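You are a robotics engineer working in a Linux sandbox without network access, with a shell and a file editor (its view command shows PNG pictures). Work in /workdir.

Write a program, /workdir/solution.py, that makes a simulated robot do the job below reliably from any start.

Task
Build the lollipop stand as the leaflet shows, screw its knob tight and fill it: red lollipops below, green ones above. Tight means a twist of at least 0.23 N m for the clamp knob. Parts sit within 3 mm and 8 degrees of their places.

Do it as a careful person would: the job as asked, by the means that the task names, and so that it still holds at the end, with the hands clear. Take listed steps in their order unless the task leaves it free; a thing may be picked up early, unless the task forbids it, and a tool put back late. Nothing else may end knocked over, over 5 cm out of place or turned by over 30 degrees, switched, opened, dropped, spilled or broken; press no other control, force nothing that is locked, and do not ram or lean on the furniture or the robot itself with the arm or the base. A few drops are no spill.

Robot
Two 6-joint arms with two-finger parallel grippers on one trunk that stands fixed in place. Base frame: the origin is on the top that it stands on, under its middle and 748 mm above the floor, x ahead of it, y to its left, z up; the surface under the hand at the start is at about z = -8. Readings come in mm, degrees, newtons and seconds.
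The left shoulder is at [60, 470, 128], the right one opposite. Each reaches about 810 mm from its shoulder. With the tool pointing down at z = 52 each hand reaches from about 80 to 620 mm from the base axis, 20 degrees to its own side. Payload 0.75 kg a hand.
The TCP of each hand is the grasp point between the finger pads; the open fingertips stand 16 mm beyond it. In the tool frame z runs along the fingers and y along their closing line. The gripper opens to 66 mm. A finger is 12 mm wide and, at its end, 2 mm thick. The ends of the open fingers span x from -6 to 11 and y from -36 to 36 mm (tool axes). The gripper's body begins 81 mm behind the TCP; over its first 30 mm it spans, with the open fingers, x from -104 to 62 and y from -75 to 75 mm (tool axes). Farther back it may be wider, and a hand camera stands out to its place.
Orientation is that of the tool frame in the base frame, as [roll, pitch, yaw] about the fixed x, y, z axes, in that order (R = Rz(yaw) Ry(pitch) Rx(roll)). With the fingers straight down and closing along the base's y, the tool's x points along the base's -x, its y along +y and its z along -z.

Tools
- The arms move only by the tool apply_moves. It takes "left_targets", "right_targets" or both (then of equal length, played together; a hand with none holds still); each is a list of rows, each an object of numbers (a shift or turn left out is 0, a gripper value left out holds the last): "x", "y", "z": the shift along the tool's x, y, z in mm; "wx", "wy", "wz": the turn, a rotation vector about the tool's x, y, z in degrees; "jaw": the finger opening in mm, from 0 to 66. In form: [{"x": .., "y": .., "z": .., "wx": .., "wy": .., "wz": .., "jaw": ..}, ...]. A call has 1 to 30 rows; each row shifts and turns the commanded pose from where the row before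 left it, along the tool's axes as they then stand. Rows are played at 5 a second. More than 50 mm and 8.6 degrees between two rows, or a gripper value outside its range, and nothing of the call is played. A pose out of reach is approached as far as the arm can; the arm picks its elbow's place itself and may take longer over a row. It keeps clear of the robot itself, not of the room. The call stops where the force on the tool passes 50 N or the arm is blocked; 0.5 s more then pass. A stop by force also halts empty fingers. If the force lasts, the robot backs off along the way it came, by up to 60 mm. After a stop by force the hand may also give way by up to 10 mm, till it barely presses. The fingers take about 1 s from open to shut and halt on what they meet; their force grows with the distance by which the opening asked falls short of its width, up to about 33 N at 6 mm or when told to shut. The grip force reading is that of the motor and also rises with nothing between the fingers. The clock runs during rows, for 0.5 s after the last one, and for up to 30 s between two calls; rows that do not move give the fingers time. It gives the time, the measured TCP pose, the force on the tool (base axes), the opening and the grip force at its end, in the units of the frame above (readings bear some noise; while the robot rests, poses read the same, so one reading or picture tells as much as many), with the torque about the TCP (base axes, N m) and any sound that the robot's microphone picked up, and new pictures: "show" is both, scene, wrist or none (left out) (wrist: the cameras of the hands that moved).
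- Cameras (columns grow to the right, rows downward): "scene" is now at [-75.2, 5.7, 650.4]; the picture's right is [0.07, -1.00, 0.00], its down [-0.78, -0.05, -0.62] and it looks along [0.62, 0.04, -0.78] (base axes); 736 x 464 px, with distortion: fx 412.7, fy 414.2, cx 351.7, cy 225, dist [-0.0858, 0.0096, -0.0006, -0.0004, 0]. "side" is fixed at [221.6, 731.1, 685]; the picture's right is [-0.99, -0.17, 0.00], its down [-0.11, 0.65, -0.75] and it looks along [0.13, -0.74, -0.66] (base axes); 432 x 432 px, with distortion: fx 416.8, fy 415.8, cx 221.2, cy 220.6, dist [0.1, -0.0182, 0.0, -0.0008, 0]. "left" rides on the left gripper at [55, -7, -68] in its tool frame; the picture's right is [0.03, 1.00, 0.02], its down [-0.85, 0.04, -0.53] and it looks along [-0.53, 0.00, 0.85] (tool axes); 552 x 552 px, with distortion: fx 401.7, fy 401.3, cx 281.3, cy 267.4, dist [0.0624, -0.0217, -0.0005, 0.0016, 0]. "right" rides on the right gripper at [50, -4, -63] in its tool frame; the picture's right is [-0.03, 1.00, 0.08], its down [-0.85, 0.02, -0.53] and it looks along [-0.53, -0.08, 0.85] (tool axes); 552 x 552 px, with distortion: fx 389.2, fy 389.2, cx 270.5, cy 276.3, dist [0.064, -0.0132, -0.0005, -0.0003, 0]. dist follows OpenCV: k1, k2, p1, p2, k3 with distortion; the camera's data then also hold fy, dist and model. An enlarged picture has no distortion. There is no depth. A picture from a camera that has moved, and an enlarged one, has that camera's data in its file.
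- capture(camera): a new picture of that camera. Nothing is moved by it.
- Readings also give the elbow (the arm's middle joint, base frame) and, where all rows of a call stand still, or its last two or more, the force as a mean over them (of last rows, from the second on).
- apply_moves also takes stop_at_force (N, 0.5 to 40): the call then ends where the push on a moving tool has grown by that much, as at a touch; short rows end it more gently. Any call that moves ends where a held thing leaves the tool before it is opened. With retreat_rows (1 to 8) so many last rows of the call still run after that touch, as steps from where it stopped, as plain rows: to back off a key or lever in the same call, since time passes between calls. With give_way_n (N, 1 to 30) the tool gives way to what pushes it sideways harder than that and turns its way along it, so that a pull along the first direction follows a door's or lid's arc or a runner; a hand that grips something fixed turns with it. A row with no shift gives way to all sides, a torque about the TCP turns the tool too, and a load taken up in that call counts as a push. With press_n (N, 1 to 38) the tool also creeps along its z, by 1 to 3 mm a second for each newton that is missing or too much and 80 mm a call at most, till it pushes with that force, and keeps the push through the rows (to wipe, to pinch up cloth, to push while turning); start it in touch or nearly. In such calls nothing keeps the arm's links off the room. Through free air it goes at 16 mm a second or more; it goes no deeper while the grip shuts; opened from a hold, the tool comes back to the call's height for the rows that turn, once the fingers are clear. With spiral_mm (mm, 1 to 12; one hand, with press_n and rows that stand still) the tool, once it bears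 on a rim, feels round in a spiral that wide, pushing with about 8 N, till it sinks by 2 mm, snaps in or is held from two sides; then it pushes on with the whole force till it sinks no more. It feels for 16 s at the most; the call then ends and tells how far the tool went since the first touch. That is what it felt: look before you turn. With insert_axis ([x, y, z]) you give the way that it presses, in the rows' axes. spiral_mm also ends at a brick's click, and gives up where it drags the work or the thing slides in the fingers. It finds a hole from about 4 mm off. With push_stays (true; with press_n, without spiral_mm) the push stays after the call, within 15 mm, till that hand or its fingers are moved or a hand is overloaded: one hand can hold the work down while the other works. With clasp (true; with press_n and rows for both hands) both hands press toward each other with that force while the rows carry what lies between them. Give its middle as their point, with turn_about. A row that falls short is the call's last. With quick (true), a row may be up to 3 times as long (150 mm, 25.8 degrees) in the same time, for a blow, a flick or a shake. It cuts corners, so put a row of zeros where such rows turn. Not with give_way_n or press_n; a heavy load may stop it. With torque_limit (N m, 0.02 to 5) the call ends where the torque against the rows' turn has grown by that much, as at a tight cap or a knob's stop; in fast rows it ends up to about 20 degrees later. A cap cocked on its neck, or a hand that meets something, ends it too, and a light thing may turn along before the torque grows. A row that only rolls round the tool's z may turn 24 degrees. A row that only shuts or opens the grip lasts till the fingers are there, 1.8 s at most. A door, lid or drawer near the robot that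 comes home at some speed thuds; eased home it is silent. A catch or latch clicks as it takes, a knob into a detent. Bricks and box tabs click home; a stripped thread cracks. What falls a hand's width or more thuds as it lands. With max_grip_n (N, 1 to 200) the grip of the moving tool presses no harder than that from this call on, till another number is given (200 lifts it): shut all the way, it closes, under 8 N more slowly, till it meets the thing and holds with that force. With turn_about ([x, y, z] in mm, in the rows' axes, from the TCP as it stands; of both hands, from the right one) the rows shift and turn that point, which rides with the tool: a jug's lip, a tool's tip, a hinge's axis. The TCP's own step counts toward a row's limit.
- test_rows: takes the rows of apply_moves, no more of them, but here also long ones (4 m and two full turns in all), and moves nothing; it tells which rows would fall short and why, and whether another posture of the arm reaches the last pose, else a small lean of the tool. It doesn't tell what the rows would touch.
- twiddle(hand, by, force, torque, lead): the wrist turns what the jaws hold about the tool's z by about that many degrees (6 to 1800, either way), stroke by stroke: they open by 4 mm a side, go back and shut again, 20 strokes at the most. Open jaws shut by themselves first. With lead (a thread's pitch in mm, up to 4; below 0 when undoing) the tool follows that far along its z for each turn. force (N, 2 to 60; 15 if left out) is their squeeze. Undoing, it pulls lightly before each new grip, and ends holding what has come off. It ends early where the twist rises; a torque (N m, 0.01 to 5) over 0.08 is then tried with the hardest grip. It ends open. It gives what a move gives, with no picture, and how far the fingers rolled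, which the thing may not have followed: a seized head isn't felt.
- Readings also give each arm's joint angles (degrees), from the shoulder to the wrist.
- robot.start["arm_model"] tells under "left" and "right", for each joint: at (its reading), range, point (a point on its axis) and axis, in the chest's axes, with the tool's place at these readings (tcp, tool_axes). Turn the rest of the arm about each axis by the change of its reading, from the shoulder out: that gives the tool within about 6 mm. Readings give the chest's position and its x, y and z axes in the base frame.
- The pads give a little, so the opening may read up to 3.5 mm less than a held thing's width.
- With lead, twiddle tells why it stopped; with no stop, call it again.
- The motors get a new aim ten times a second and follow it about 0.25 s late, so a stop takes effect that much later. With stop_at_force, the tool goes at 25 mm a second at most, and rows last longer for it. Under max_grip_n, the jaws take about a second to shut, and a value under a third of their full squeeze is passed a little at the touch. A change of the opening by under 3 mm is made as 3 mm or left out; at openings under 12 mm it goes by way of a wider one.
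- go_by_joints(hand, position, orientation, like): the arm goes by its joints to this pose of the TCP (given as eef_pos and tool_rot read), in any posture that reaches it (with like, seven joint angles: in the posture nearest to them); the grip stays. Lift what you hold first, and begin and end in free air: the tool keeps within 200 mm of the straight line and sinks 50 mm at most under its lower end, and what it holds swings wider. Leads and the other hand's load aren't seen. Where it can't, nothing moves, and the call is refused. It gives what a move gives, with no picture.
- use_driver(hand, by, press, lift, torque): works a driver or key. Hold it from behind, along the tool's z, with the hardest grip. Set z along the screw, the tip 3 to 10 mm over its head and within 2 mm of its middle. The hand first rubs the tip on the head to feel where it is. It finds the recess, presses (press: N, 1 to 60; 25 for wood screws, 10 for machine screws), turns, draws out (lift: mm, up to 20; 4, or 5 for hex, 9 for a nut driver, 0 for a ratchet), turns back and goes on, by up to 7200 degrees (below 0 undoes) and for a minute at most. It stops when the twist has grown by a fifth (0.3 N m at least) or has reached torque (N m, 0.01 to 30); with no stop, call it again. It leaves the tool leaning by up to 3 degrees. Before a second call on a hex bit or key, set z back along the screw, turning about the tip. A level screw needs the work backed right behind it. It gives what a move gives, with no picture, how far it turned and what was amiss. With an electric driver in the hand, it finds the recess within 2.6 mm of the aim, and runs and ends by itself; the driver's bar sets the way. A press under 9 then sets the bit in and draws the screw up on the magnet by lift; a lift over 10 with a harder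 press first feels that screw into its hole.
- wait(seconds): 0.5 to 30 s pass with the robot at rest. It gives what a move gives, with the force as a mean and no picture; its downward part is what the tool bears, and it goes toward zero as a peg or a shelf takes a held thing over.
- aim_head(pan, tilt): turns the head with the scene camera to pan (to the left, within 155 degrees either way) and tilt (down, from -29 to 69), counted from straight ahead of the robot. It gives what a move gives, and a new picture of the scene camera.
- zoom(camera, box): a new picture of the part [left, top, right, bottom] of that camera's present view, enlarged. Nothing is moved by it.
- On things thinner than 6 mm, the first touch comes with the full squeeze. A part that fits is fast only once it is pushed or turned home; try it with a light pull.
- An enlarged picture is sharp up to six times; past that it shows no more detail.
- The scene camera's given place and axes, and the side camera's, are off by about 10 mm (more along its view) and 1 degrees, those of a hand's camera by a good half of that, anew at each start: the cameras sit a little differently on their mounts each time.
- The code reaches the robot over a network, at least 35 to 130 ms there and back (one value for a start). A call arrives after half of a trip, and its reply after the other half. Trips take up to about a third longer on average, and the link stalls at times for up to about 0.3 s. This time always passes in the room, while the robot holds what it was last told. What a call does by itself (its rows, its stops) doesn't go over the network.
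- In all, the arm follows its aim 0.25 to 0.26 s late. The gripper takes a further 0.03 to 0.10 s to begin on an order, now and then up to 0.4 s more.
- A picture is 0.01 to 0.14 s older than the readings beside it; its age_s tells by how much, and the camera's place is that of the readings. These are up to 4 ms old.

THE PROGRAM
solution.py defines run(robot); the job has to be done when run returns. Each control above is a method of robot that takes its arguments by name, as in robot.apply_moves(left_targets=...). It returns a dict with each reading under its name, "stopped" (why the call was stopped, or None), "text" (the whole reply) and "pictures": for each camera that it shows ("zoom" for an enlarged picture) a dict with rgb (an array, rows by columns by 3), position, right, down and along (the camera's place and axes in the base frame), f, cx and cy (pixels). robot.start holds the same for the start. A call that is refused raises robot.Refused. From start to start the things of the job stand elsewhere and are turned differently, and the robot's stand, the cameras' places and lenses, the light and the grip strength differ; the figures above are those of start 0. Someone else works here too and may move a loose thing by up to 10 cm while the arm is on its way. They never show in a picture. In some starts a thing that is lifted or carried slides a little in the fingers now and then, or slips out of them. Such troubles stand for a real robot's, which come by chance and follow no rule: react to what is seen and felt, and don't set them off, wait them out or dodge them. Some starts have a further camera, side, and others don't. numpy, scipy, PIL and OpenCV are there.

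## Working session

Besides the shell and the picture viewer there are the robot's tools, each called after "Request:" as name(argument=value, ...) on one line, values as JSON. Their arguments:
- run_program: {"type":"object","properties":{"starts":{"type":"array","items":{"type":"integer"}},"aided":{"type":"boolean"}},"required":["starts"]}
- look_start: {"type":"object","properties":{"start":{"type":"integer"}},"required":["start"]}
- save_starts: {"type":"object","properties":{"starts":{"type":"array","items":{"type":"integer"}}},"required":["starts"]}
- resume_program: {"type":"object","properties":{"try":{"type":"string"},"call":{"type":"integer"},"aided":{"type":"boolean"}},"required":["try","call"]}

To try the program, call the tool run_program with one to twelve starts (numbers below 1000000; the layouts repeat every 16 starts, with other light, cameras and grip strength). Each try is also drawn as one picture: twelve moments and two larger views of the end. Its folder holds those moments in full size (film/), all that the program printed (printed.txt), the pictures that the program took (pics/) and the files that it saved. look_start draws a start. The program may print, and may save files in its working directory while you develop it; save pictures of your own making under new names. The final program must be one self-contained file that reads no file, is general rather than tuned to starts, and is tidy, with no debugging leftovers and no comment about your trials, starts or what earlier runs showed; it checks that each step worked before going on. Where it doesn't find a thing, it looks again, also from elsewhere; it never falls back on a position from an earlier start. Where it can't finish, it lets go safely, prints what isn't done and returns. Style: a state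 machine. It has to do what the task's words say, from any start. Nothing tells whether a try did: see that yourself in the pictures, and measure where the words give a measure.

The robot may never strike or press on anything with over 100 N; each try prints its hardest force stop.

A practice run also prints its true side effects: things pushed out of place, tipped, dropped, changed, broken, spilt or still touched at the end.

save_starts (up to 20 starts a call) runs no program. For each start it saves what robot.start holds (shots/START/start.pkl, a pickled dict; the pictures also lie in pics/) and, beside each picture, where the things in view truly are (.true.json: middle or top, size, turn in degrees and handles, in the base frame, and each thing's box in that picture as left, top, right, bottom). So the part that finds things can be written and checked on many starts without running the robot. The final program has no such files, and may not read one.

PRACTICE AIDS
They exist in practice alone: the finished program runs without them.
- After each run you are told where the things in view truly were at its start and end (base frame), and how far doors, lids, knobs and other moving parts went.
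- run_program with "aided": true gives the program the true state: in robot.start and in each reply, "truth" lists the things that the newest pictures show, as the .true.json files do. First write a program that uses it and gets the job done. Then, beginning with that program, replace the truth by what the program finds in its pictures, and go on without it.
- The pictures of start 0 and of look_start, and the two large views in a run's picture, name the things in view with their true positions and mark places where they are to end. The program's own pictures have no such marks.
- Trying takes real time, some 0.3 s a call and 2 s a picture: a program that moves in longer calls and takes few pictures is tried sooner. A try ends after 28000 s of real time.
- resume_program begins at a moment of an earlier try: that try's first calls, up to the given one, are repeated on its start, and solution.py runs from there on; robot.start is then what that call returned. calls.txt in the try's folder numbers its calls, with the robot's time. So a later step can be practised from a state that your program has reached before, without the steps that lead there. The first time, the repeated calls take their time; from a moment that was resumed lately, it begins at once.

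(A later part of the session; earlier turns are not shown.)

```bash
cd /workdir/dev; cat src/45_fit.py src/50_rig.py src/60_calibration.py
```

```text
# -------------------------------------------------------------- fitting bodies to pictures

Edges = namedtuple("Edges", "points normals offsets worth pixel")


def edges_near(body, picture, reach, around):
    """For each visible point of the body's outline, the picture's best edges within reach."""
    solids = [solid for solid in body.solids if solid.colour]
    outlines = [solid.outline(body.inward(picture.eye)) for solid in solids]
    points, normals, outer = (np.concatenate(column) for column in zip(*outlines))
    colours = np.repeat([solid.colour for solid in solids], [len(part[0]) for part in outlines])
    points, normals = body.outward(points), normals @ body.pose[:3, :3].T
    keep = picture.shows(points, around) & ~Crowd([body]).hides(picture.eye, points)
    if keep.sum() < 10:
        return None
    points, normals, outer, colours = points[keep], normals[keep], outer[keep], colours[keep]
    pixel = max(norm(points.mean(0) - picture.eye) / picture.focal[0], 0.25)
    count = math.ceil(2 * reach / pixel) + 5
    offsets = np.arange(-count, count + 1) * pixel / 2
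    rgb = picture.colours(points[:, None] + offsets[:, None] * normals[:, None])
    change = np.log(rgb[:, 4:] + 15) - np.log(rgb[:, :-4] + 15)
    strength = norm(change, axis=2)
    peaks = (strength[:, 3:-3] > strength[:, 2:-4]) & (strength[:, 3:-3] >= strength[:, 4:-2])
    worth = peaks * (1 - np.exp(-(strength[:, 3:-3] / 0.16) ** 1.5))
    for colour in set(colours):
        rows = colours == colour
        if colour in ("hole", "black"):
            fitting = (change[rows, 3:-3].sum(2) > 0) | ~outer[rows, None]
        else:
            fitting = is_colour(rgb[rows, :-10], colour)
        worth[rows] *= np.where(fitting, 1, 0.2)
    best = np.argsort(-worth, axis=1)[:, :5]
    return Edges(points, normals, offsets[best + 5], np.take_along_axis(worth, best, 1),
                 np.full(len(points), pixel))


def fit(body, pictures, around, slide, swing, grow=0.0):
    """The body moved to where its outline lies on the pictures' edges, and the share that does.

    slide and swing are the expected errors along and about the base's axes, in mm and degrees;
    grow is that of the scale.  The crowd around may hide parts of the body."""
    spread = np.r_[slide * np.ones(3), swing * np.ones(3) * DEG, grow]
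    size = max(norm(solid.corners, axis=1).max() for solid in body.solids) * body.scale
    gone, share = np.zeros(7), 0.0
    for part in (1, 0.25):
        reach = min(2.2 * part * (spread[:3].max() + spread[3:].max() * size) + 1, 60)
        found = [edges_near(body, picture, reach, around) for picture in pictures]
        if not any(found):
            return body, 0.0
        points, normals, offsets, worth, pixel = map(np.concatenate, zip(*filter(None, found)))
        levers = points - body.place
        slopes = np.c_[normals, np.cross(levers, normals), (levers * normals).sum(1)]
        sharp = (0.45 + 0.6 * pixel)[:, None]

        def support(steps, blur):
            misses = offsets - (steps @ slopes.T)[..., None]
            return worth / (1 + (misses / (sharp + blur * reach / 6)) ** 2) ** 2

        def score(steps, blur):
            unlikely = (((steps + gone) / (spread + 1e-9)) ** 2).sum(-1)
            return support(steps, blur).max(-1).mean(-1) - 0.002 * unlikely

        step = best_step(score, spread, 6, 150) if part == 1 else np.zeros(7)
        for _ in range(6):
            weights = support(step, 0) / sharp ** 2 / 4
            scaled = slopes * spread
            stiffness = scaled.T @ (scaled * weights.sum(1, keepdims=True)) + np.eye(7)
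            pull = scaled.T @ (weights * offsets).sum(1) - gone / (spread + 1e-9)
            step = spread * np.linalg.solve(stiffness, pull)
        share = support(step, 0).max(-1).mean()
        gone = gone + step
        body = body.at(nudged(body.pose, step), 1 + step[6])
    return body, share


def best_fit(bodies, *arguments):
    return max((fit(body, *arguments) for body in bodies), key=lambda result: result[1])


def centred(pictures, body, around, slide, swing=0):
    """Those pictures that show the body, each with its camera shifted to see it just there."""
    kept = []
    for picture in pictures:
        found, share = fit(body, [picture], around, slide, swing)
        trace("  centred", found.place - body.place, share) if VERBOSE else 0  # DEV
        if share > 0.33:
            kept.append(copy.copy(picture))
            kept[-1].pose = shift(body.place - found.place) @ picture.pose
    return kept


def stick_support(lollipop, picture, ways, around):
    """For each way from the head, how much the picture looks like a wrapper and a stick there."""
    stations = np.r_[16, 19, np.linspace(25, STICK - 2, 10), STICK + 4] * lollipop.scale
    points = lollipop.place + ways[:, None] * stations[:, None]
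    across = unit(np.cross(ways, lollipop.place - picture.eye))[:, None]
    middle, left, right = (picture.colours(points + side * across) for side in (0, -3.6, 3.6))
    contrast = np.log((middle + 15) / (left + 15)) * np.log((middle + 15) / (right + 15))
    support = np.tanh(np.sqrt(np.maximum(contrast.sum(2), 0)) / 0.2) * is_colour(middle, "white")
    support[:, :2] = is_colour(middle[:, :2], lollipop.kind)
    head = Crowd([Body(lollipop.kind + " head", lollipop.pose, lollipop.scale)])
    points = points.reshape(-1, 3)
    seen = picture.shows(points, around) & ~head.hides(picture.eye, 2 * points - picture.eye, 1)
    return ((support - 0.3) * seen.reshape(support.shape)) @ np.r_[1.5, 1.5, [1] * 10, -1]


def fit_lollipop(guesses, pictures, around, slide, ways):
    """A lollipop's pose from guesses at its head and the ways in which its stick may point."""
    kind, scale = guesses[0].kind, guesses[0].scale
    heads = [Body(kind + " head", guess.pose, scale) for guess in guesses]
    lollipop = Body(kind, best_fit(heads, pictures, around, slide, 0)[0].pose, scale)
    ways = ways(lollipop.place)
    support = sum(stick_support(lollipop, picture, ways, around) for picture in pictures)
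    trials = []
    for _ in range(3):
        way = ways[support.argmax()]
        trials.append(lollipop.at(pointing(lollipop.place, -way)))
        support[angle(ways, way) < 8 * DEG] = -math.inf
    lollipop, share = best_fit(trials, pictures, around, np.minimum(slide, 0.7), 2)
    return lollipop.at(pointing(lollipop.place, lollipop.axis)), share


@functools.cache
def all_ways(count=6000):
    """Unit vectors spread evenly over the sphere."""
    heights, turns = np.linspace(-1, 1, count), np.arange(count) * math.pi * (3 - math.sqrt(5))
    return np.c_[np.sqrt(1 - heights ** 2)[:, None] * np.c_[np.cos(turns), np.sin(turns)], heights]


# ------------------------------------------------------------------- the robot as a whole

BERTH = 10.0    # kept free, beyond the margins, on the way through the air


class Rig:
    """Both arms and the cameras, and the bodies that the arms must keep clear of."""

    def __init__(self, robot):
        self.robot = robot
        self.arms = [Arm(robot, "left"), Arm(robot, "right")]
        self.table = Body("table", shift(-6 * Z))
        self.room = [self.table, Body("room", np.eye(4))]
        self.room += [Body("mount", arm.shoulder) for arm in self.arms]
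        self.things = []
        self.head = Picture(robot.aim_head(pan=0, tilt=60)["pictures"]["scene"])

    @property
    def level(self):
        """The height of the table's top."""
        return self.table.place[2]

    def other(self, arm):
        return self.arms[arm is self.arms[0]]

    def nearest(self, place):
        return min(self.arms, key=lambda arm: norm(arm.shoulder[:3, 3] - place))

    def obstacles(self, arm, more=()):
        other = self.other(arm)
        return Crowd([*self.room, *self.things, *other.bodies(), *other.carried(), *more])

    def clearance(self, arm, joints, obstacles, enough=BERTH):
        """The free room round the arm and its load, toward the room and its own upper arm."""
        *moving, forearm, upper_arm = arm.bodies(joints)
        hand = Crowd(moving + arm.carried(joints))
        enough = hand.gap(Crowd([upper_arm]), hand.gap(obstacles, enough))
        return Crowd([forearm]).gap(obstacles, enough)

    def route(self, arm, goal):
        """Joint angles that lead the arm to the goal clear of everything, or None."""
        obstacles, start = self.obstacles(arm), arm.joints
        ends = [(end, self.clearance(arm, end, obstacles) - 1) for end in (start, goal)]
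        if ends[1][1] < -2:
            return None

        def free(a, b):
            stations = np.linspace(a, b, math.ceil(norm(b - a) / (2 * DEG)) + 2)
            for joints in RANDOM.permutation(stations):
                wanted = min(BERTH, *(room + 0.4 * norm(joints - end) / DEG for end, room in ends))
                if self.clearance(arm, joints, obstacles) < wanted:
                    return False
            return True

        def raised(joints, noise):
            """Joint angles with the hand higher and drawn in toward the shoulder."""
            via = joints + RANDOM.normal(size=6) * noise
            via[1:3] += RANDOM.uniform(0.1, 1) * (PARKED - joints)[1:3] * RANDOM.uniform(0.5, 1, 2)
            via[1] -= RANDOM.uniform(0, 15) * DEG
            return np.clip(via, LOWEST + arm.error, HIGHEST + arm.error)

        if free(start, goal):
            return [start, goal]
        for noise in np.linspace(0, 30 * DEG, 80):
            first, second = raised(start, noise), raised(goal, noise)
            if free(start, first) and free(second, goal):
                if free(first, goal):
                    return [start, first, goal]
                if free(start, second):
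                    return [start, second, goal]
                if free(first, second):
                    return [start, first, second, goal]
        return None

    def travel(self, arm, goal):
        if abs(goal - arm.joints).max() < 0.7 * DEG:
            return
        if arm.command is None:
            arm.anchor()
        path = self.route(arm, goal)
        if path is None:
            raise Setback(f"no free way for the {arm.side} arm")
        arm.trim = np.zeros(6)
        for leg in zip(path, path[1:]):
            arm.follow(leg, FAST)

    def withdraw(self, arm):
        """Draws a hand out into free air: a load straight up, empty fingers backward."""
        way, obstacles = Z if arm.load else -arm.tool[:3, 2], self.obstacles(arm)
        goal, widest = None, self.clearance(arm, arm.joints, obstacles)
        for length in range(10, 170, 10):
            pose = shift(length * way) @ arm.tool
            joints = arm.reach(pose, -2 * DEG)
            if joints is None or widest >= BERTH:
                break
            room = self.clearance(arm, joints, obstacles)
            if room > widest:
                goal, widest = pose, room
            elif room < min(widest - 1, 1):
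                break
        if goal is not None:
            arm.slide(goal)

    def park(self):
        for arm in sorted(self.arms, key=lambda arm: -arm.tool[2, 3]):
            self.travel(arm, PARKED)

    def developed(self, data, arm):
        """A picture just taken by a hand's camera or, with no arm, by the head's."""
        screens = arm.bodies()[:2] if arm else []
        screens += [body for other in self.arms if other is not arm for body in other.bodies()]
        return Picture(data, arm.tool @ arm.camera if arm else self.head.pose, screens, arm)

    def picture(self, arm=None):
        name = arm.side if arm else "scene"
        return self.developed(self.robot.capture(camera=name)["pictures"][name], arm)

    def close_up(self, place, radius, arm=None):
        """A new, enlarged picture of a ball round the place."""
        lens = arm.lens if arm else self.head
        ways = unit(np.array(list(itertools.product((-1, 0, 1), repeat=3))))
        pixels = lens.pixels(place + radius * ways, arm.tool @ arm.camera if arm else None)
        low = np.clip(pixels.min(0), 0, lens.size - 40).astype(int)
        high = np.clip(pixels.max(0) + 1, low + 40, lens.size).astype(int)
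        reply = self.robot.zoom(camera=arm.side if arm else "scene", box=low.tolist() + high.tolist())
        return self.developed(reply["pictures"]["zoom"], arm)

    def viewpoint(self, arm, points, ranges, slopes, eyes=(), more=(), subject=None, count=25):
        """Free joint angles from which the arm's camera sees the points well, with a rating.

        The view should cross those from the other eyes, and keep clear of more bodies."""
        obstacles = self.obstacles(arm, more)
        things = [thing for thing in self.things if thing.kind != "headroom" and thing is not subject]
        screens = Crowd([*things, *self.other(arm).bodies(), *more])
        middle, options = points.mean(0), []
        for _ in range(60 * count):
            slope, heading = RANDOM.uniform(*slopes) * DEG, RANDOM.uniform(0, 2 * math.pi)
            sight = put(turn(Z * heading) @ turn(Y * slope), X)
            eye = middle - RANDOM.uniform(*ranges) * sight
            camera = pointing(eye, sight) @ turn(Z * RANDOM.uniform(0, 2 * math.pi))
            camera = camera @ turn(-X * RANDOM.uniform(0, 18) * DEG)
            joints = arm.reach(camera @ inv(arm.camera), 3 * DEG)
            if joints is None or self.clearance(arm, joints, obstacles, 2 * BERTH) < 2 * BERTH:
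                continue
            seen = arm.lens.covers(points, 25, camera) & ~screens.hides(eye, points)
            seen &= ~Crowd(arm.bodies(joints)[:2]).hides(eye, points, 2)
            effort = 0.04 * abs(joints - arm.joints).max()
            crossing = min([0.8] + [norm(np.cross(sight, unit(middle - other))) for other in eyes])
            options.append((seen.mean() - (0.8 - crossing) - effort, joints))
            if len(options) == count:
                break
        return max(options, key=lambda option: option[0], default=(-math.inf, None))


# ------------------------------------------------------------------------- calibration

Sighting = namedtuple("Sighting", "shot colour bearing")


class Calibration:
    """Finds the errors of the joints and of the cameras' places, and the table's height.

    The lollipops' heads are the landmarks.  The unknowns are, for each arm, its joints' errors,
    its camera's pose and its shoulder's pose (2 x 18), then the head camera's pose (6), the
    landmarks' common height (1), and each landmark's place (3)."""

    def __init__(self, rig):
        self.rig, self.colours, self.marks = rig, [], []
        self.shots, self.sightings, self.album = [(None, None)], [], []

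    def find_marks(self):
        rig, height = self.rig, self.rig.level + HEAD
        picture = rig.picture()
        for colour in ("red", "green"):
            for rough in find_heads(picture, colour, height, 0.3):
                place = picture.on_level(rough, height)
                near = [bearing for bearing in find_heads(rig.close_up(place, 60), colour, height)
                        if angle(bearing, rough) < 0.5 * DEG]
                if near and all(norm(place - mark) > HEAD for mark in self.marks):
                    self.sightings.append(Sighting(0, colour, near[0]))
                    self.colours.append(colour)
                    self.marks.append(picture.on_level(near[0], height))
        if len(self.marks) < 3:
            raise Setback("too few lollipops in sight to calibrate on")

    def tour(self, arm, count=14):
        """Takes pictures of the landmarks from well above the table."""
        marks, stops = np.array(self.marks), []
        for mark in itertools.islice(itertools.cycle(marks), 6 * count):
            group = marks[np.argsort(norm(marks - mark, axis=1))[:3]]
            rating, joints = self.rig.viewpoint(arm, group, (280, 460), (35, 88), count=3)
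            if rating > 0.4 and len(stops) < count:
                stops.append(joints)
            if len(stops) == count:
                break
        while stops:
            nearest = np.argmin([abs(joints - arm.joints).max() for joints in stops])
            self.rig.travel(arm, stops.pop(nearest))
            picture = self.rig.picture(arm)
            self.album.append(picture)
            self.sightings += [Sighting(len(self.shots), colour, bearing)
                               for colour in ("red", "green")
                               for bearing in find_heads(picture, colour, marks[0, 2], 0.3)]
            self.shots.append((arm, arm.read))
        self.rig.travel(arm, PARKED)

    def misses(self, unknowns):
        """For each sighting and each landmark, the angle between them along the picture's axes."""
        cameras = [nudged(self.rig.head.pose, unknowns[36:42])]
        for arm, read in self.shots[1:]:
            joints, camera, shoulder = unknowns[:36].reshape(2, 3, 6)[self.rig.arms.index(arm)]
            cameras.append(nudged(arm.shoulder, shoulder) @ inv(arm.shoulder)
                           @ arm.tool_at(read + joints) @ nudged(arm.camera, camera))
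        marks = self.marks + unknowns[43:].reshape(-1, 3) + unknowns[42] * Z
        bearings = np.array([unit(put(inv(camera), marks)) for camera in cameras])
        shots, _, seen = map(np.array, zip(*self.sightings))
        return (bearings[shots] - seen[:, None])[..., :2]

    def slopes(self, unknowns, spread):
        misses = self.misses(unknowns)
        return misses, np.stack([(self.misses(unknowns + step) - misses) * 1000
                                 for step in np.diag(spread / 1000)], -1)

    def solve(self):
        of_arm = np.repeat([3 * DEG, 3 * DEG, 5, 0.5 * DEG, 4, 0.3 * DEG], 3)
        spread = np.r_[of_arm, of_arm, [10] * 3, [DEG] * 3, 6, [20, 20, 4] * len(self.marks)]
        unlike = np.array([[seen.colour != colour for colour in self.colours]
                           for seen in self.sightings])
        owners = [np.array([self.shots[seen.shot][0] is arm for seen in self.sightings])
                  for arm in self.rig.arms]
        misses, slopes = self.slopes(0 * spread, spread)
        best, fewest = None, math.inf
        for _ in range(4):
            unknowns = 0 * spread
            for own, joints in zip(owners, (slice(0, 6), slice(18, 24))):
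                unknowns[joints] = spread[joints] * rough_errors(
                    misses[own], slopes[own][..., joints], unlike[own])
            unknowns, errors = self.refine(unknowns, spread.copy(), unlike)
            strays = max((errors[own] > 0.3 * DEG).mean() if own.sum() > 15 else 1
                         for own in owners)
            if strays < fewest:
                best, fewest = unknowns, strays
            trace("calibration", len(self.marks), [o.sum() for o in owners], strays, np.median(errors) / DEG)  # DEV
            if strays < 0.25:
                break
        if fewest > 0.5:
            raise Setback("the hands' pictures do not agree with the head's")
        for arm, (joints, camera, shoulder) in zip(self.rig.arms, best[:36].reshape(2, 3, 6)):
            arm.error = joints
            arm.camera, arm.shoulder = nudged(arm.camera, camera), nudged(arm.shoulder, shoulder)
            trace(arm.side, joints / DEG, camera[:3], camera[3:] / DEG, shoulder[:3])  # DEV
        self.rig.head.pose = nudged(self.rig.head.pose, best[36:42])
        self.rig.table.pose = shift((self.rig.level + best[42]) * Z)
        trace("head", best[36:39], best[39:42] / DEG, "level", self.rig.level, best[45::3])  # DEV

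    def refine(self, unknowns, spread, unlike):
        """Gauss-Newton with each sighting tied to its nearest landmark, ever more strictly."""
        every = np.arange(len(self.sightings))
        trust = np.array([3 if seen.shot == 0 else 1 for seen in self.sightings])
        for number, tolerance in enumerate(np.r_[np.geomspace(2, 0.15, 9), [0.12] * 4] * DEG):
            if number == 9:
                # Heads at the commonest height lie on the table, the others on something.
                heights = unknowns[45::3] + unknowns[42]
                crowding = np.exp(-(heights[:, None] - heights) ** 2 / 8).sum(1) - heights / 100
                unknowns[42] = heights[crowding.argmax()]
                unknowns[45::3] = heights - unknowns[42]
                spread[45::3] = np.where(abs(unknowns[45::3]) < 3, 0.4, 15)
            misses, slopes = self.slopes(unknowns, spread)
            nearest = (norm(misses, axis=2) + unlike).argmin(1)
            misses, slopes = misses[every, nearest], slopes[every, nearest]
            errors = norm(misses, axis=1)
            weights = trust / (1 + (errors / (2 * tolerance)) ** 2) / (0.6 * tolerance)
            system = (slopes * weights[:, None, None]).reshape(-1, len(spread))
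            pull = system.T @ (misses * weights[:, None]).ravel() + unknowns / spread
            stiffness = system.T @ system + np.eye(len(spread))
            unknowns = unknowns - spread * np.linalg.solve(stiffness, pull)
        return unknowns, errors


def rough_errors(misses, slopes, unlike):
    """The joint errors, in units of their spread, that bring most sightings near a landmark."""
    def score(steps, blur):
        errors = norm(misses[..., None] + slopes @ steps.T, axis=2) + unlike[..., None]
        return np.exp(-(errors.min(1) / ((2 + 2 * blur) * DEG)) ** 2).sum(0)
    return best_step(score, np.ones(6), count=600)
```

```bash
cd /workdir/dev; cat src/70_survey.py
```

```text
# ---------------------------------------------------------------- what lies on the table

LOLLIPOPS = ("red", "green")

# How a thing shows from above: the colour, half length and radius of its patch, and the height
# on its axis of the patch's middle.  Then the share of its outline that must fit, and the ways
# it can rest: how far it is tipped, and which headings to try, in degrees.
Look = namedtuple("Look", "kind colour length radius middle enough rests")
LOOKS = [
    Look("large tier", "yellow", 0, 75, 4, 0.35, {0: range(0, 90, 10), 180: [0, 30, 60]}),
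    Look("foot", "red", 0, 61, 9, 0.3, {0: [0, 30, 60]}),
    Look("small tier", "blue", 0, 45, 5, 0.35, {0: range(0, 90, 15), 180: [0, 30, 60]}),
    Look("holder", "wood", 82, 22, 7, 0.3, {0: [0], 90: [0, 180]}),
    Look("sleeve", "dark", 0, 7.5, SLEEVE, 0.5, {0: [0]}),
    Look("knob", "dark", 0, 17, 13, 0.48, {0: [0], 180: [0], 90: range(0, 360, 30)}),
    Look("sleeve", "odd", 7, 14, SLEEVE / 2, 0.5, {90: range(60, 121, 20)}),
]
CELL = 2.5
GRID = np.stack(np.meshgrid(np.arange(-60, 740, CELL), np.arange(-640, 640, CELL), [0]), -1)[:, :, 0]


def colour_map(picture, colour, height, known):
    """Where the colour shows on a level plane, leaving out what the known bodies cover."""
    rgb = picture.colours(GRID + height * Z) + 5
    covered = np.zeros(picture.size[::-1], np.uint8)
    for corners in known.corners + picture.screens.corners:
        if put(inv(picture.pose), corners)[:, 2].min() > 5:
            outline = cv2.convexHull(picture.pixels(corners).round().astype(np.int32))
            cv2.fillConvexPoly(covered, outline, 1)
    covered = cv2.remap(covered, picture.pixels(GRID + height * Z).astype(np.float32), None,
                        cv2.INTER_NEAREST, borderValue=1)
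    free = cv2.dilate(covered, np.ones((3, 3))) == 0
    if colour in ("red", "yellow", "blue"):
        return is_colour(rgb, colour) & free
    plain = is_colour(rgb, "metal") & free
    if not plain.any():
        return plain
    balanced = 128 * rgb / np.median(rgb[plain], axis=0)
    if colour == "wood":
        return is_colour(balanced, "wood") & free
    smooth = np.where(plain[..., None], np.minimum(balanced, 255), 128).astype(np.uint8)
    contrast = np.log(balanced / (cv2.medianBlur(smooth, 27) + 1))
    if colour == "dark":
        return np.clip(-contrast.mean(2) / 0.7, -0.3, 1) * plain
    return np.minimum(norm(contrast, axis=2) / 0.3, 1) * plain


def patches(shown, look, count):
    """The poses on the grid at which the map looks most like the thing's patch."""
    half = math.ceil((look.length + 1.6 * look.radius) / CELL)
    x, y = np.meshgrid(*[np.arange(-half, half + 1) * CELL] * 2)
    headings = np.arange(0, 180, 6 if look.length else 180) * DEG
    matches = []
    for heading in headings:
        c, s = math.cos(heading), math.sin(heading)
        out = np.hypot(np.maximum(abs(c * x + s * y) - look.length, 0), c * y - s * x) / look.radius
        inside, ring = out < 1, (out > 1.15) & (out < 1.6)
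        kernel = inside / inside.sum() - ring / ring.sum()
        matches.append(cv2.filter2D(shown.astype(np.float32), -1, kernel))
    best, which = np.max(matches, 0), np.argmax(matches, 0)
    for _ in range(count):
        cell = np.unravel_index(best.argmax(), best.shape)
        if best[cell] < 0.15:
            return
        trace("patch", look.colour, GRID[cell], best[cell]) if VERBOSE else 0  # DEV
        yield shift(GRID[cell]) @ turn(Z * headings[which[cell]])
        best[norm(GRID - GRID[cell], axis=2) < look.length + 1.5 * look.radius] = 0


def resting(body, level):
    """The body lowered or raised till it rests on the table."""
    return body.at(shift(Z * (level - Crowd([body]).low[:, 2].min())) @ body.pose)


def guesses_at(look, patch, picture, level, scale):
    """The ways in which a thing could rest so as to make that patch in the picture."""
    bearing = picture.bearings(picture.pixels(patch[:3, 3] + (level + look.middle) * Z))
    for tip, headings in look.rests.items():
        for heading in headings:
            pose = patch @ turn(Z * heading * DEG) @ turn(X * tip * DEG)
            body = resting(Body(look.kind, pose, scale), level)
            middle = body.outward(look.middle * Z)
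            yield body.at(shift(picture.on_level(bearing, middle[2]) - middle) @ body.pose)


def extent(body):
    """The middle and the radius of a ball round the body."""
    corners = np.vstack(Crowd([body]).corners)
    middle = (corners.min(0) + corners.max(0)) / 2
    return middle, norm(corners - middle, axis=1).max()


def landmarks(body, count=16):
    """A few points on the upper side of the body, to be kept in view."""
    eye = body.place + 900 * Z + X
    points = np.vstack([solid.outline(body.inward(eye))[0] for solid in body.solids])
    return body.outward(points[np.linspace(0, len(points) - 1, count).astype(int)]) + 2 * Z


class Survey:
    """Keeps rig.things true to what the cameras see.  Those in stand are built in."""

    def __init__(self, rig):
        self.rig, self.stand, self.scale = rig, [], None
        self.before = None      # the head's picture at the last survey
        self.phantoms = []      # finds that a closer look did not bear out

    def loose(self, *kinds):
        return [thing for thing in self.rig.things if thing.kind in kinds and thing not in self.stand]

    def built(self, kind):
        return [thing for thing in self.stand if thing.kind == kind]

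    def around(self, *but):
        return Crowd([thing for thing in self.rig.things if thing not in but])

    def burdens(self, thing):
        """The lollipops that lie or lean on the thing."""
        rising = Crowd([thing.at(shift(6 * Z) @ thing.pose)], 40 * Z)
        return [other for other in self.loose(*LOLLIPOPS)
                if other is not thing and rising.gap(Crowd([other]), 1) < 0.01]

    def beneath(self, tier):
        """The things that the tier would cover once it is on the foot."""
        cover = Crowd([tier.at(self.stand[0].pose)], POST * Z)
        return [other for other in self.loose(*STACK, *LOLLIPOPS)
                if other is not tier and cover.gap(Crowd([other]), 15) < 15]

    def forget(self, thing):
        for group in (self.rig.things, self.stand):
            if thing in group:
                group.remove(thing)

    def find_leaflet(self, album):
        """Finds the leaflet's card in the head's picture, then each of its ends in the hands'."""
        picture, nothing = self.rig.picture(), Crowd([])
        poses = [shift([x, y, self.rig.level]) @ turn(Z * heading * DEG) for x in range(440, 700, 40)
                 for y in range(-300, 301, 60) for heading in (-15, 0, 15)]
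        fits = sorted((fit(Body("leaflet", pose), [picture], nothing, (15, 20, 0), 5 * Z, 0.03)
                       for pose in poses), key=lambda result: -result[1])
        pictures = [picture]
        for end in (-210, 210):
            edge = fits[0][0].outward([(0.36 * z, end, z) for z in (0, 30, 60, 90, 120)])
            pictures += sorted(album, key=lambda seen: -seen.shows(edge, nothing).sum())[:3]
        card, _ = best_fit([card for card, _ in fits[:8]], pictures, nothing, (5, 8, 0), Z, 0.02)
        for end in (-1, 1, -1):
            cards = [Body("leaflet", card.pose @ shift(Y * end * more / 2), card.scale + more / 420)
                     for more in range(-56, 57, 8)]
            card, share = best_fit(cards, pictures, nothing, (1, 1.5, 0), 0.3 * Z, 0.005)
        trace("leaflet", card.place, card.scale, share)  # DEV
        card.scale *= 1.04
        self.rig.things.append(card)

    def find(self, look, picture, level):
        """The best fit of a thing that rests at that level, or None."""
        rig, around = self.rig, self.around()
        known = Crowd(rig.things + rig.room[1:])
        shown = colour_map(picture, look.colour, level + look.middle, known)
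        grow, best = 0 if self.scale else 0.05, (None, look.enough)
        for patch in patches(shown, look, 4):
            if self.is_phantom(look.kind, patch[:3, 3]):
                continue
            middle = patch[:3, 3] + (level + look.middle) * Z
            close = [rig.close_up(middle, look.length + look.radius + 45, picture.arm)]
            guesses = guesses_at(look, patch, picture, level, self.scale or 1)
            body, _ = best_fit(guesses, close, around, (4, 4, 0), 5 * Z, grow)
            result = fit(body, close, around, (1, 1, 0.5), 2 * Z, grow / 5)
            trace("find", look.kind, result[0].place, result[0].axis, result[0].scale, result[1])  # DEV
            best = max(best, result, key=lambda result: result[1])
            if best[1] > look.enough + 0.12:
                break
        return best[0]

    def add_parts(self, picture, looks):
        for look in looks:
            known = sum(thing.kind == look.kind for thing in self.rig.things)
            for _ in range(known, 2 if look.kind == "holder" else 1):
                if body := self.find(look, picture, self.rig.level):
                    self.scale = body.scale
                    self.rig.things.append(body)

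    def add_lollipops(self, picture):
        rig = self.rig
        height = rig.level + HEAD * self.scale
        for colour in LOLLIPOPS:
            for bearing in find_heads(picture, colour, height + 10, 0.3):
                heads = [thing.place for thing in rig.things if thing.kind == colour]
                if any(norm(np.cross(put(inv(picture.pose), head), bearing)) < HEAD for head in heads):
                    continue
                places = picture.on_level(bearing, height + np.arange(0, 50, 4)[:, None])
                places = places[~self.around().hides(picture.eye, places + 6 * Z)]
                if not len(places) or self.is_phantom(colour, places[0]):
                    continue
                guess = Body(colour, shift(places[0]), self.scale)
                body, share = fit_lollipop([guess], [rig.close_up(guess.place, 80, picture.arm)],
                                           self.around(), (2, 2, 0.5), self.stick_ways)
                trace("find", colour, body.place, body.axis, share)  # DEV
                if share > 0.33:
                    rig.things.append(body)

    def stick_ways(self, head):
        """The ways in which a stick can point from the head without going into the table."""
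        ways = all_ways()
        return ways[head[2] + ways[:, 2] * STICK * self.scale > self.rig.level - 1]

    def add_all(self, picture):
        """Adds what the picture shows and is not yet known, the plainest things first."""
        self.add_parts(picture, [look for look in LOOKS if look.colour in COLOURS])
        if self.scale:
            self.add_lollipops(picture)
            self.add_parts(picture, [look for look in LOOKS if look.colour not in COLOURS])

    def update(self):
        """With the arms parked: drops the things that have moved, and finds what is missing."""
        picture = self.rig.picture()
        for thing in self.loose(*(look.kind for look in LOOKS), *LOLLIPOPS):
            if self.before and has_moved(thing, self.before, picture):
                self.forget(thing)
        self.before = picture
        if self.stand:
            self.follow_stand(picture)
        for lollipop in self.built("red") + self.built("green"):
            points = lollipop.place + 6 * all_ways(40)
            if (picture.shows(points, self.around(lollipop)).all()
                    and not is_colour(picture.colours(points[None]), lollipop.kind).any()):
                self.forget(lollipop)
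        self.add_all(picture)

    def search(self, kind):
        """Looks round the stand and all over the table with the hands' cameras, till one shows."""
        rig = self.rig
        targets = [(foot.outward(55 * way), (20, 35))
                   for foot in self.stand[:1] for way in (X, Y, -X, -Y)]
        targets += [(np.array([x, y, rig.level]), (45, 88))
                    for y in (330, 110, -110, -330) for x in (480, 310, 130)]
        for place, slopes in targets:
            arm = rig.nearest(place)
            rig.travel(rig.other(arm), PARKED)
            points = place + 15 * Z + all_ways(20) * (1, 1, 0) * slopes[0]
            _, joints = rig.viewpoint(arm, points, (280, 420), slopes)
            if joints is not None:
                rig.travel(arm, joints)
                self.add_all(rig.picture(arm))
            if self.loose(kind):
                return True
        self.phantoms = []
        return False

    def follow_stand(self, picture):
        """Finds the stand again, wherever it has been pushed or turned."""
        rig, foot = self.rig, self.stand[0]
        if self.fit_stand([rig.close_up(foot.outward(70 * Z), 120)], [foot.pose]):
            return
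        marker = (self.built("large tier") or [foot])[0]
        look = next(look for look in LOOKS if look.kind == marker.kind)
        shown = colour_map(picture, look.colour, marker.place[2] + look.middle, Crowd([]))
        for patch in patches(shown, look, 2):
            pose = shift(rig.level * Z) @ patch
            poses = [pose @ turn(Z * heading * DEG) for heading in range(0, 360, 15)]
            if self.fit_stand([rig.close_up(put(pose, 70 * Z), 140)], poses, 8):
                return
        raise Setback("the stand is not to be seen upright")

    def frame(self, *hidden_by):
        """The foot and the tiers on it as one body, and the crowd of all that may hide it."""
        parts = [part for part in self.stand if part.kind in ("foot", *SOCKETS)]
        return joined(parts), Crowd([*hidden_by, *(set(self.rig.things) - set(parts))])

    def fit_stand(self, pictures, poses, slide=3, hidden_by=()):
        """Moves the stand's model to its best fit near those poses, if there is a good one."""
        frame, around = self.frame(*hidden_by)
        found, share = best_fit([frame.at(pose) for pose in poses], pictures, around,
                                (slide, slide, 0), 3 * Z)
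        trace("stand", found.place - frame.place, turn_of(found.pose @ inv(frame.pose))[2] / DEG, share)  # DEV
        if share < 0.35:
            return False
        for part in self.stand:
            part.pose = found.pose @ inv(frame.pose) @ part.pose
        for colour, kind in BEARERS.items():
            for tier in self.built(kind):
                found, _ = fit(tier, pictures, self.around(tier), 0, 3 * Z)
                for part in (*self.built(colour), tier):
                    part.pose = found.pose @ inv(tier.pose) @ part.pose
        return True

    def on_stand(self, pictures, thing):
        """The pictures centred on the stand, whose heading they then correct."""
        pictures = centred(pictures, *self.frame(thing), 2, 2 * Z)
        if not self.fit_stand(pictures, [self.stand[0].pose], 0.2, [thing]):
            raise Setback("the stand is no longer where it was")
        return pictures

    def views(self, arm, thing, points, pictures, ball, slopes, more=()):
        """The pictures, with more from the arm's camera till two views cross at the points."""
        around, middle = self.around(thing), points.mean(0)
        for _ in range(2):
            eyes = [seen.eye for seen in pictures if seen.shows(points, around).mean() > 0.55]
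            if any(math.sin(angle(a - middle, b - middle)) > 0.6
                   for a, b in itertools.combinations(eyes, 2)):
                break
            rating, joints = self.rig.viewpoint(arm, points, (170, 300), slopes, eyes, more, thing)
            trace("view", arm.side, len(eyes), rating)  # DEV
            if rating < 0.5:
                _, joints = self.rig.viewpoint(arm, points, (170, 480), (10, 85), eyes, more, thing, 60)
            if joints is None:
                raise Setback(f"the {arm.side} hand finds no place to look from")
            self.rig.travel(arm, joints)
            pictures = pictures + [self.rig.close_up(*ball, arm)]
        return pictures

    def refit(self, thing, pictures):
        """The thing fitted anew, and the share that fits.  A stick may have swung far."""
        around = self.around(thing)
        swing = 0 if thing.kind == "knob" else 2.5      # black on black, its tilt does not show
        near = fit(thing, pictures, around, 2.5, swing)
        if thing.kind in LOLLIPOPS:
            ways = all_ways()[angle(all_ways(), -thing.axis) < 60 * DEG]
            far = fit_lollipop([thing], pictures, around, 3, lambda head: ways)
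        else:
            far = fit(thing, pictures, around, 5, 3 * swing)
        trace("  refit", near[1], far[1])  # DEV
        found, share = far if far[1] > near[1] + 0.04 else near
        if thing.kind not in SOCKETS:
            found.pose = shift(found.place - thing.place) @ swung(thing.pose, found.axis)
        return found, share

    def inspect(self, thing):
        """Looks at a loose thing from two sides.  Tells whether it is what it seemed to be."""
        rig, around = self.rig, self.around(thing)
        arm = rig.nearest(thing.place)
        rig.travel(rig.other(arm), PARKED)
        middle, radius = extent(thing)
        ball = middle, radius + 35
        pictures = self.views(arm, thing, landmarks(thing), [rig.close_up(*ball)], ball, (35, 85))
        if thing.kind in LOLLIPOPS:
            sight = unit(pictures[0].eye - thing.place)
            heights = rig.level + HEAD * self.scale + np.arange(0, 50, 6) - thing.place[2]
            guesses = [thing.at(shift(sight * height / sight[2]) @ thing.pose)
                       for height in (0, *heights)]
            found, _ = fit_lollipop(guesses, pictures, around, 2, self.stick_ways)
        else:
            found, _ = fit(thing, pictures, around, (2, 2, 0), 3 * Z)
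        pictures = centred(pictures, found, around, 1)
        headings = range(0, 90, 10) if thing.kind == "foot" else [0]
        guesses = [found.at(found.pose @ turn(Z * heading * DEG)) for heading in headings]
        found, share = best_fit(guesses, pictures, around, (0.3, 0.3, 0),
                                1 if thing.kind in LOLLIPOPS else 3 * Z)
        trace("inspect", thing.kind, found.place, found.place - thing.place, found.axis, angle(found.axis, thing.axis) / DEG, turn_of(found.pose)[2] / DEG, share)  # DEV
        show("inspect", pictures, [found])  # DEV
        if share < 0.35 or not any(picture.arm for picture in pictures):
            self.forget(thing)
            self.phantoms.append(thing)
            return False
        thing.pose = found.pose
        return True

    def is_phantom(self, kind, place):
        return any(kind == other.kind and norm((place - other.place)[:2]) < 15 for other in self.phantoms)


def has_moved(thing, before, now):
    """Whether two pictures from one place differ along the thing's outline."""
    points = thing.outward(np.vstack([solid.outline(thing.inward(now.eye))[0] for solid in thing.solids]))
    change = np.log((now.colours(points[None]) + 15) / (before.colours(points[None]) + 15))
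    lighting = np.median(np.log((now.rgb[::8, ::8] + 15.0) / (before.rgb[::8, ::8] + 15.0)), axis=(0, 1))
    return (norm(change - lighting, axis=2) > 0.3).mean() > 0.1
```

```bash
cd /workdir/dev; cat src/80_planner.py
```

```text
# ---------------------------------------------------------------------------- planning

BACK = 55.0     # length of the straight way on which open fingers come and go
HOVER = 20.0    # how far over the post or socket a load is looked at

# Where on its axis a thing is gripped, how wide it is there, how far beyond the TCP that is, and
# the tool's headings and tilts to try, in degrees.  Only a kind's first grip serves for mounting.
Grip = namedtuple("Grip", "height width bite headings tilts")
GRIPS = {
    "large tier": [Grip(18, 30.2, 8, range(0, 90, 15), (35, 28, 42, 15, 0))],
    "small tier": [Grip(18, 30.2, 7, (45, 30, 60, 0), (0, 15, 30, 42))],
    "sleeve": [Grip(27, 27.0, 5, [0], (0, 15, 30, 45, 60, 90))],
    "knob": [Grip(14, 29.6, 6, [0], (0, 15, 30, 45, 60, 90, 135))],
    **dict.fromkeys(LOLLIPOPS, [
        Grip(0, 2 * HEAD, 9, (0, 18, -18, 36, -36), (38, 28, 47, 15, 0, -15, -30, -45)),
        Grip(-30, 3.4, 11.5, [0], (0, -15, -30, 20)), Grip(-45, 3.4, 11.5, [0], (0, -25, 25))]),
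}

# A grasp is an arm, the thing's pose in its tool frame, and the width between its fingers.
Grasp = namedtuple("Grasp", "arm hold width")
# A seat is a place in the frame of the part that bears it, and how deep a thing goes in there.
Seat = namedtuple("Seat", "bearer place depth")
# A site is a thing's pose, and the shifts that lead from it into free air.
Site = namedtuple("Site", "pose way seat", defaults=[None])
# A move takes or leaves a thing at a site.
Move = namedtuple("Move", "cost grasp site tool opening")


def grasps(thing, arms):
    """The ways to hold the thing, the likeliest first."""
    axes = shift(-thing.place) @ thing.pose
    if thing.kind in LOLLIPOPS:
        axes = turn(Z * math.atan2(thing.axis[1], thing.axis[0]))
    for grip in GRIPS[thing.kind]:
        for tilt, heading, flip in itertools.product(grip.tilts, grip.headings, (0, math.pi)):
            tool = (shift(thing.outward(grip.height * Z)) @ axes @ turn(Z * heading * DEG)
                    @ turn(Y * (180 + tilt) * DEG) @ turn(Z * flip) @ shift(-grip.bite * Z))
            for arm in arms:
                yield Grasp(arm, inv(tool) @ thing.pose, grip.width * thing.scale)


def free_seats(kind, stand):
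    """Where on the stand a thing of that kind belongs."""
    if kind in STACK:
        return [Seat(stand[0], STACK[kind] * Z, (POST - STACK[kind]) * stand[0].scale)]
    tier = next(part for part in stand if part.kind == BEARERS[kind])
    seats = [Seat(tier, place + (DISC + STICK) * Z, (SOCKET - DISC) * tier.scale)
             for place in SOCKETS[tier.kind]]
    return [seat for seat in seats
            if all(norm(part.place - seated(seat)[:3, 3]) > HEAD for part in stand)]


def seated(seat):
    return seat.bearer.pose @ shift(seat.place * seat.bearer.scale)


def cheapest(moves):
    return min(filter(None, moves), key=lambda move: move.cost, default=None)


def tightness(room, enough):
    return max(1 - room / enough, 0) ** 2


class Planner:
    """Finds how one thing can be taken, and how it can be brought to a seat or laid down."""

    def __init__(self, rig, thing, seats=()):
        self.rig, self.thing = rig, thing
        self.others = rig.room[1:] + [other for other in rig.things if other is not thing]
        self.obstacles = {arm: Crowd(self.others + rig.other(arm).bodies(PARKED))
                          for arm in rig.arms}
        self.grasps = list(grasps(thing, rig.arms))
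        self.goals = [Site(seated(seat), [(seat.depth + HOVER) * Z], seat) for seat in seats]
        self.mounts = {}

    def rate(self, grasp, site):
        """The move at the site with that grasp, or None if the arm cannot make it."""
        arm, tool, path = grasp.arm, site.pose @ inv(grasp.hold), []
        if tool[2, 2] > 0:
            return None
        for step in (0 * Z, -BACK * tool[:3, 2], *site.way, site.way[-1] / 2):
            path.append(arm.reach(shift(step) @ tool, 2 * DEG))
            if path[-1] is None or abs(path[-1] - path[0]).max() > 50 * DEG:
                return None
        strain = 0.7 * tightness(min(map(arm.leeway, path)), 14 * DEG)
        beneath, moves = Crowd([self.thing.at(site.pose), self.rig.table]), []
        for spare, cost in ((18, strain), (9, strain + 0.15)):
            hand = Crowd(arm.bodies(path[0], grasp.width + spare)[:4], -BACK * tool[:3, 2])
            own = hand.gap(beneath, 3)
            room = hand.gap(self.obstacles[arm], 7) if own > 0.2 else 0
            if room > 0.2:
                cost += 0.4 * tightness(own, 3) + tightness(room, 7)
                moves.append(Move(cost, grasp, site, tool, grasp.width + spare))
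            if room == 7:
                break
        if not moves:
            return None
        *limbs, upper_arm = arm.bodies(path[0], grasp.width)
        room = Crowd(limbs[:4]).gap(Crowd([upper_arm]), 7)
        for a, b in zip([0 * Z, *site.way], site.way):
            swept = Crowd([limb.at(shift(a) @ limb.pose) for limb in limbs], b - a)
            room = swept.gap(self.obstacles[arm], room)
        move = cheapest(moves)
        return move._replace(cost=move.cost + tightness(room, 7)) if room > 0.2 else None

    def best(self, grasp, sites):
        """The cheapest move at any of the sites, with the thing turned about its axis at will."""
        best, spins = None, range(0, 360, 90 if self.thing.kind in SOCKETS else 15)
        for spin, site in itertools.product(spins, sites):
            turned = site._replace(pose=site.pose @ turn(Z * spin * DEG))
            best = cheapest([best, self.rate(grasp, turned)])
            if best and best.cost < 0.05:
                break
        return best

    def mount(self, grasp):
        """The move that brings the thing to a seat with that grasp, or None."""
        serves = grasp.width == self.grasps[0].width
        screws = self.thing.kind != "knob" or grasp.hold[2, 2] < -0.999
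        if id(grasp) not in self.mounts:
            self.mounts[id(grasp)] = self.best(grasp, self.goals) if serves and screws else None
        return self.mounts[id(grasp)]

    def options(self, site):
        """The moves that take the thing at the site, and the cheapest pair that mounts it."""
        takes, best, least = [], None, math.inf
        for grasp in self.grasps:
            if take := self.best(grasp, [site]):
                takes.append(take)
                mount = take.cost < least and self.mount(grasp)
                if mount and take.cost + mount.cost < least:
                    best, least = (take, mount), take.cost + mount.cost
            if least < 0.25:
                break
        return sorted(takes, key=lambda take: take.cost - take.grasp.width / 80), best, least

    def way_out(self):
        """Straight up, or first out from under whatever is not to be moved."""
        fixed = Crowd([other for other in self.others if other.kind not in LOLLIPOPS])
        for length, heading in itertools.product((0, 15, 30, 45, 60, 80), range(0, 360, 30)):
            aside = put(turn(Z * heading * DEG), length * X)
            raised = self.thing.at(shift(aside + 6 * Z) @ self.thing.pose)
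            if Crowd([raised], 45 * Z).gap(fixed, 5) > (4 if length else 0.01):
                return [aside + Z, aside + 50 * Z] if length else [50 * Z]
        return [50 * Z]

    def spots(self, count=400):
        """Sites on the table with free room round them, first near its middle."""
        others, kind = Crowd(self.others), self.thing.kind
        tip = 81 if kind in LOLLIPOPS else 0 if self.thing.axis[2] > -0.5 else 90
        for ease in np.linspace(0, 1, count):
            place = [240, 0, 0] + RANDOM.uniform(-1, 1, 3) * (170, 200 + 200 * ease, 0)
            pose = turn(Z * RANDOM.uniform(0, 2 * math.pi)) @ turn(Y * tip * DEG)
            body = resting(self.thing.at(shift(place) @ pose), self.rig.level + 1.5)
            room = 55 - 35 * ease
            if Crowd([body], 200 * Z).gap(others, room) >= room:
                yield Site(body.pose, [40 * Z])

    def lay(self, grasp):
        """A move that lays the thing down as it is held, or None."""
        moves = filter(None, (self.best(grasp, [site]) for site in self.spots()))
        return cheapest(itertools.islice(moves, 6))

    def plan(self):
        """A move that takes the thing and one that mounts it or lays it down better, or None."""
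        takes, direct, cost = self.options(Site(self.thing.pose, self.way_out()))
        best, least, tried = direct, cost - 0.5, 0
        for site in self.spots():
            if not takes or least < takes[0].cost + 0.3 + 0.05 * tried:
                break
            for take in (takes[0], takes[RANDOM.integers(len(takes))]):
                if lay := self.best(take.grasp, [site]):
                    onward = min(self.options(site)[2], 3) if self.goals else 0
                    if take.cost + lay.cost + onward < least:
                        best, least = (take, lay), take.cost + lay.cost + onward
                    tried += 1
                    break
            tried += 0.25
        trace("plan", self.thing.kind, "takes", len(takes), "direct", cost, "tried", tried, *([*[(m.grasp.arm.side, round(m.cost, 2), m.site.pose[:3, 3].round(), m.tool[:3, 2]) for m in best], "axis", best[0].grasp.hold[:3, 2], "width", best[0].grasp.width, "way", *best[0].site.way] if best else []))  # DEV
        return best
```

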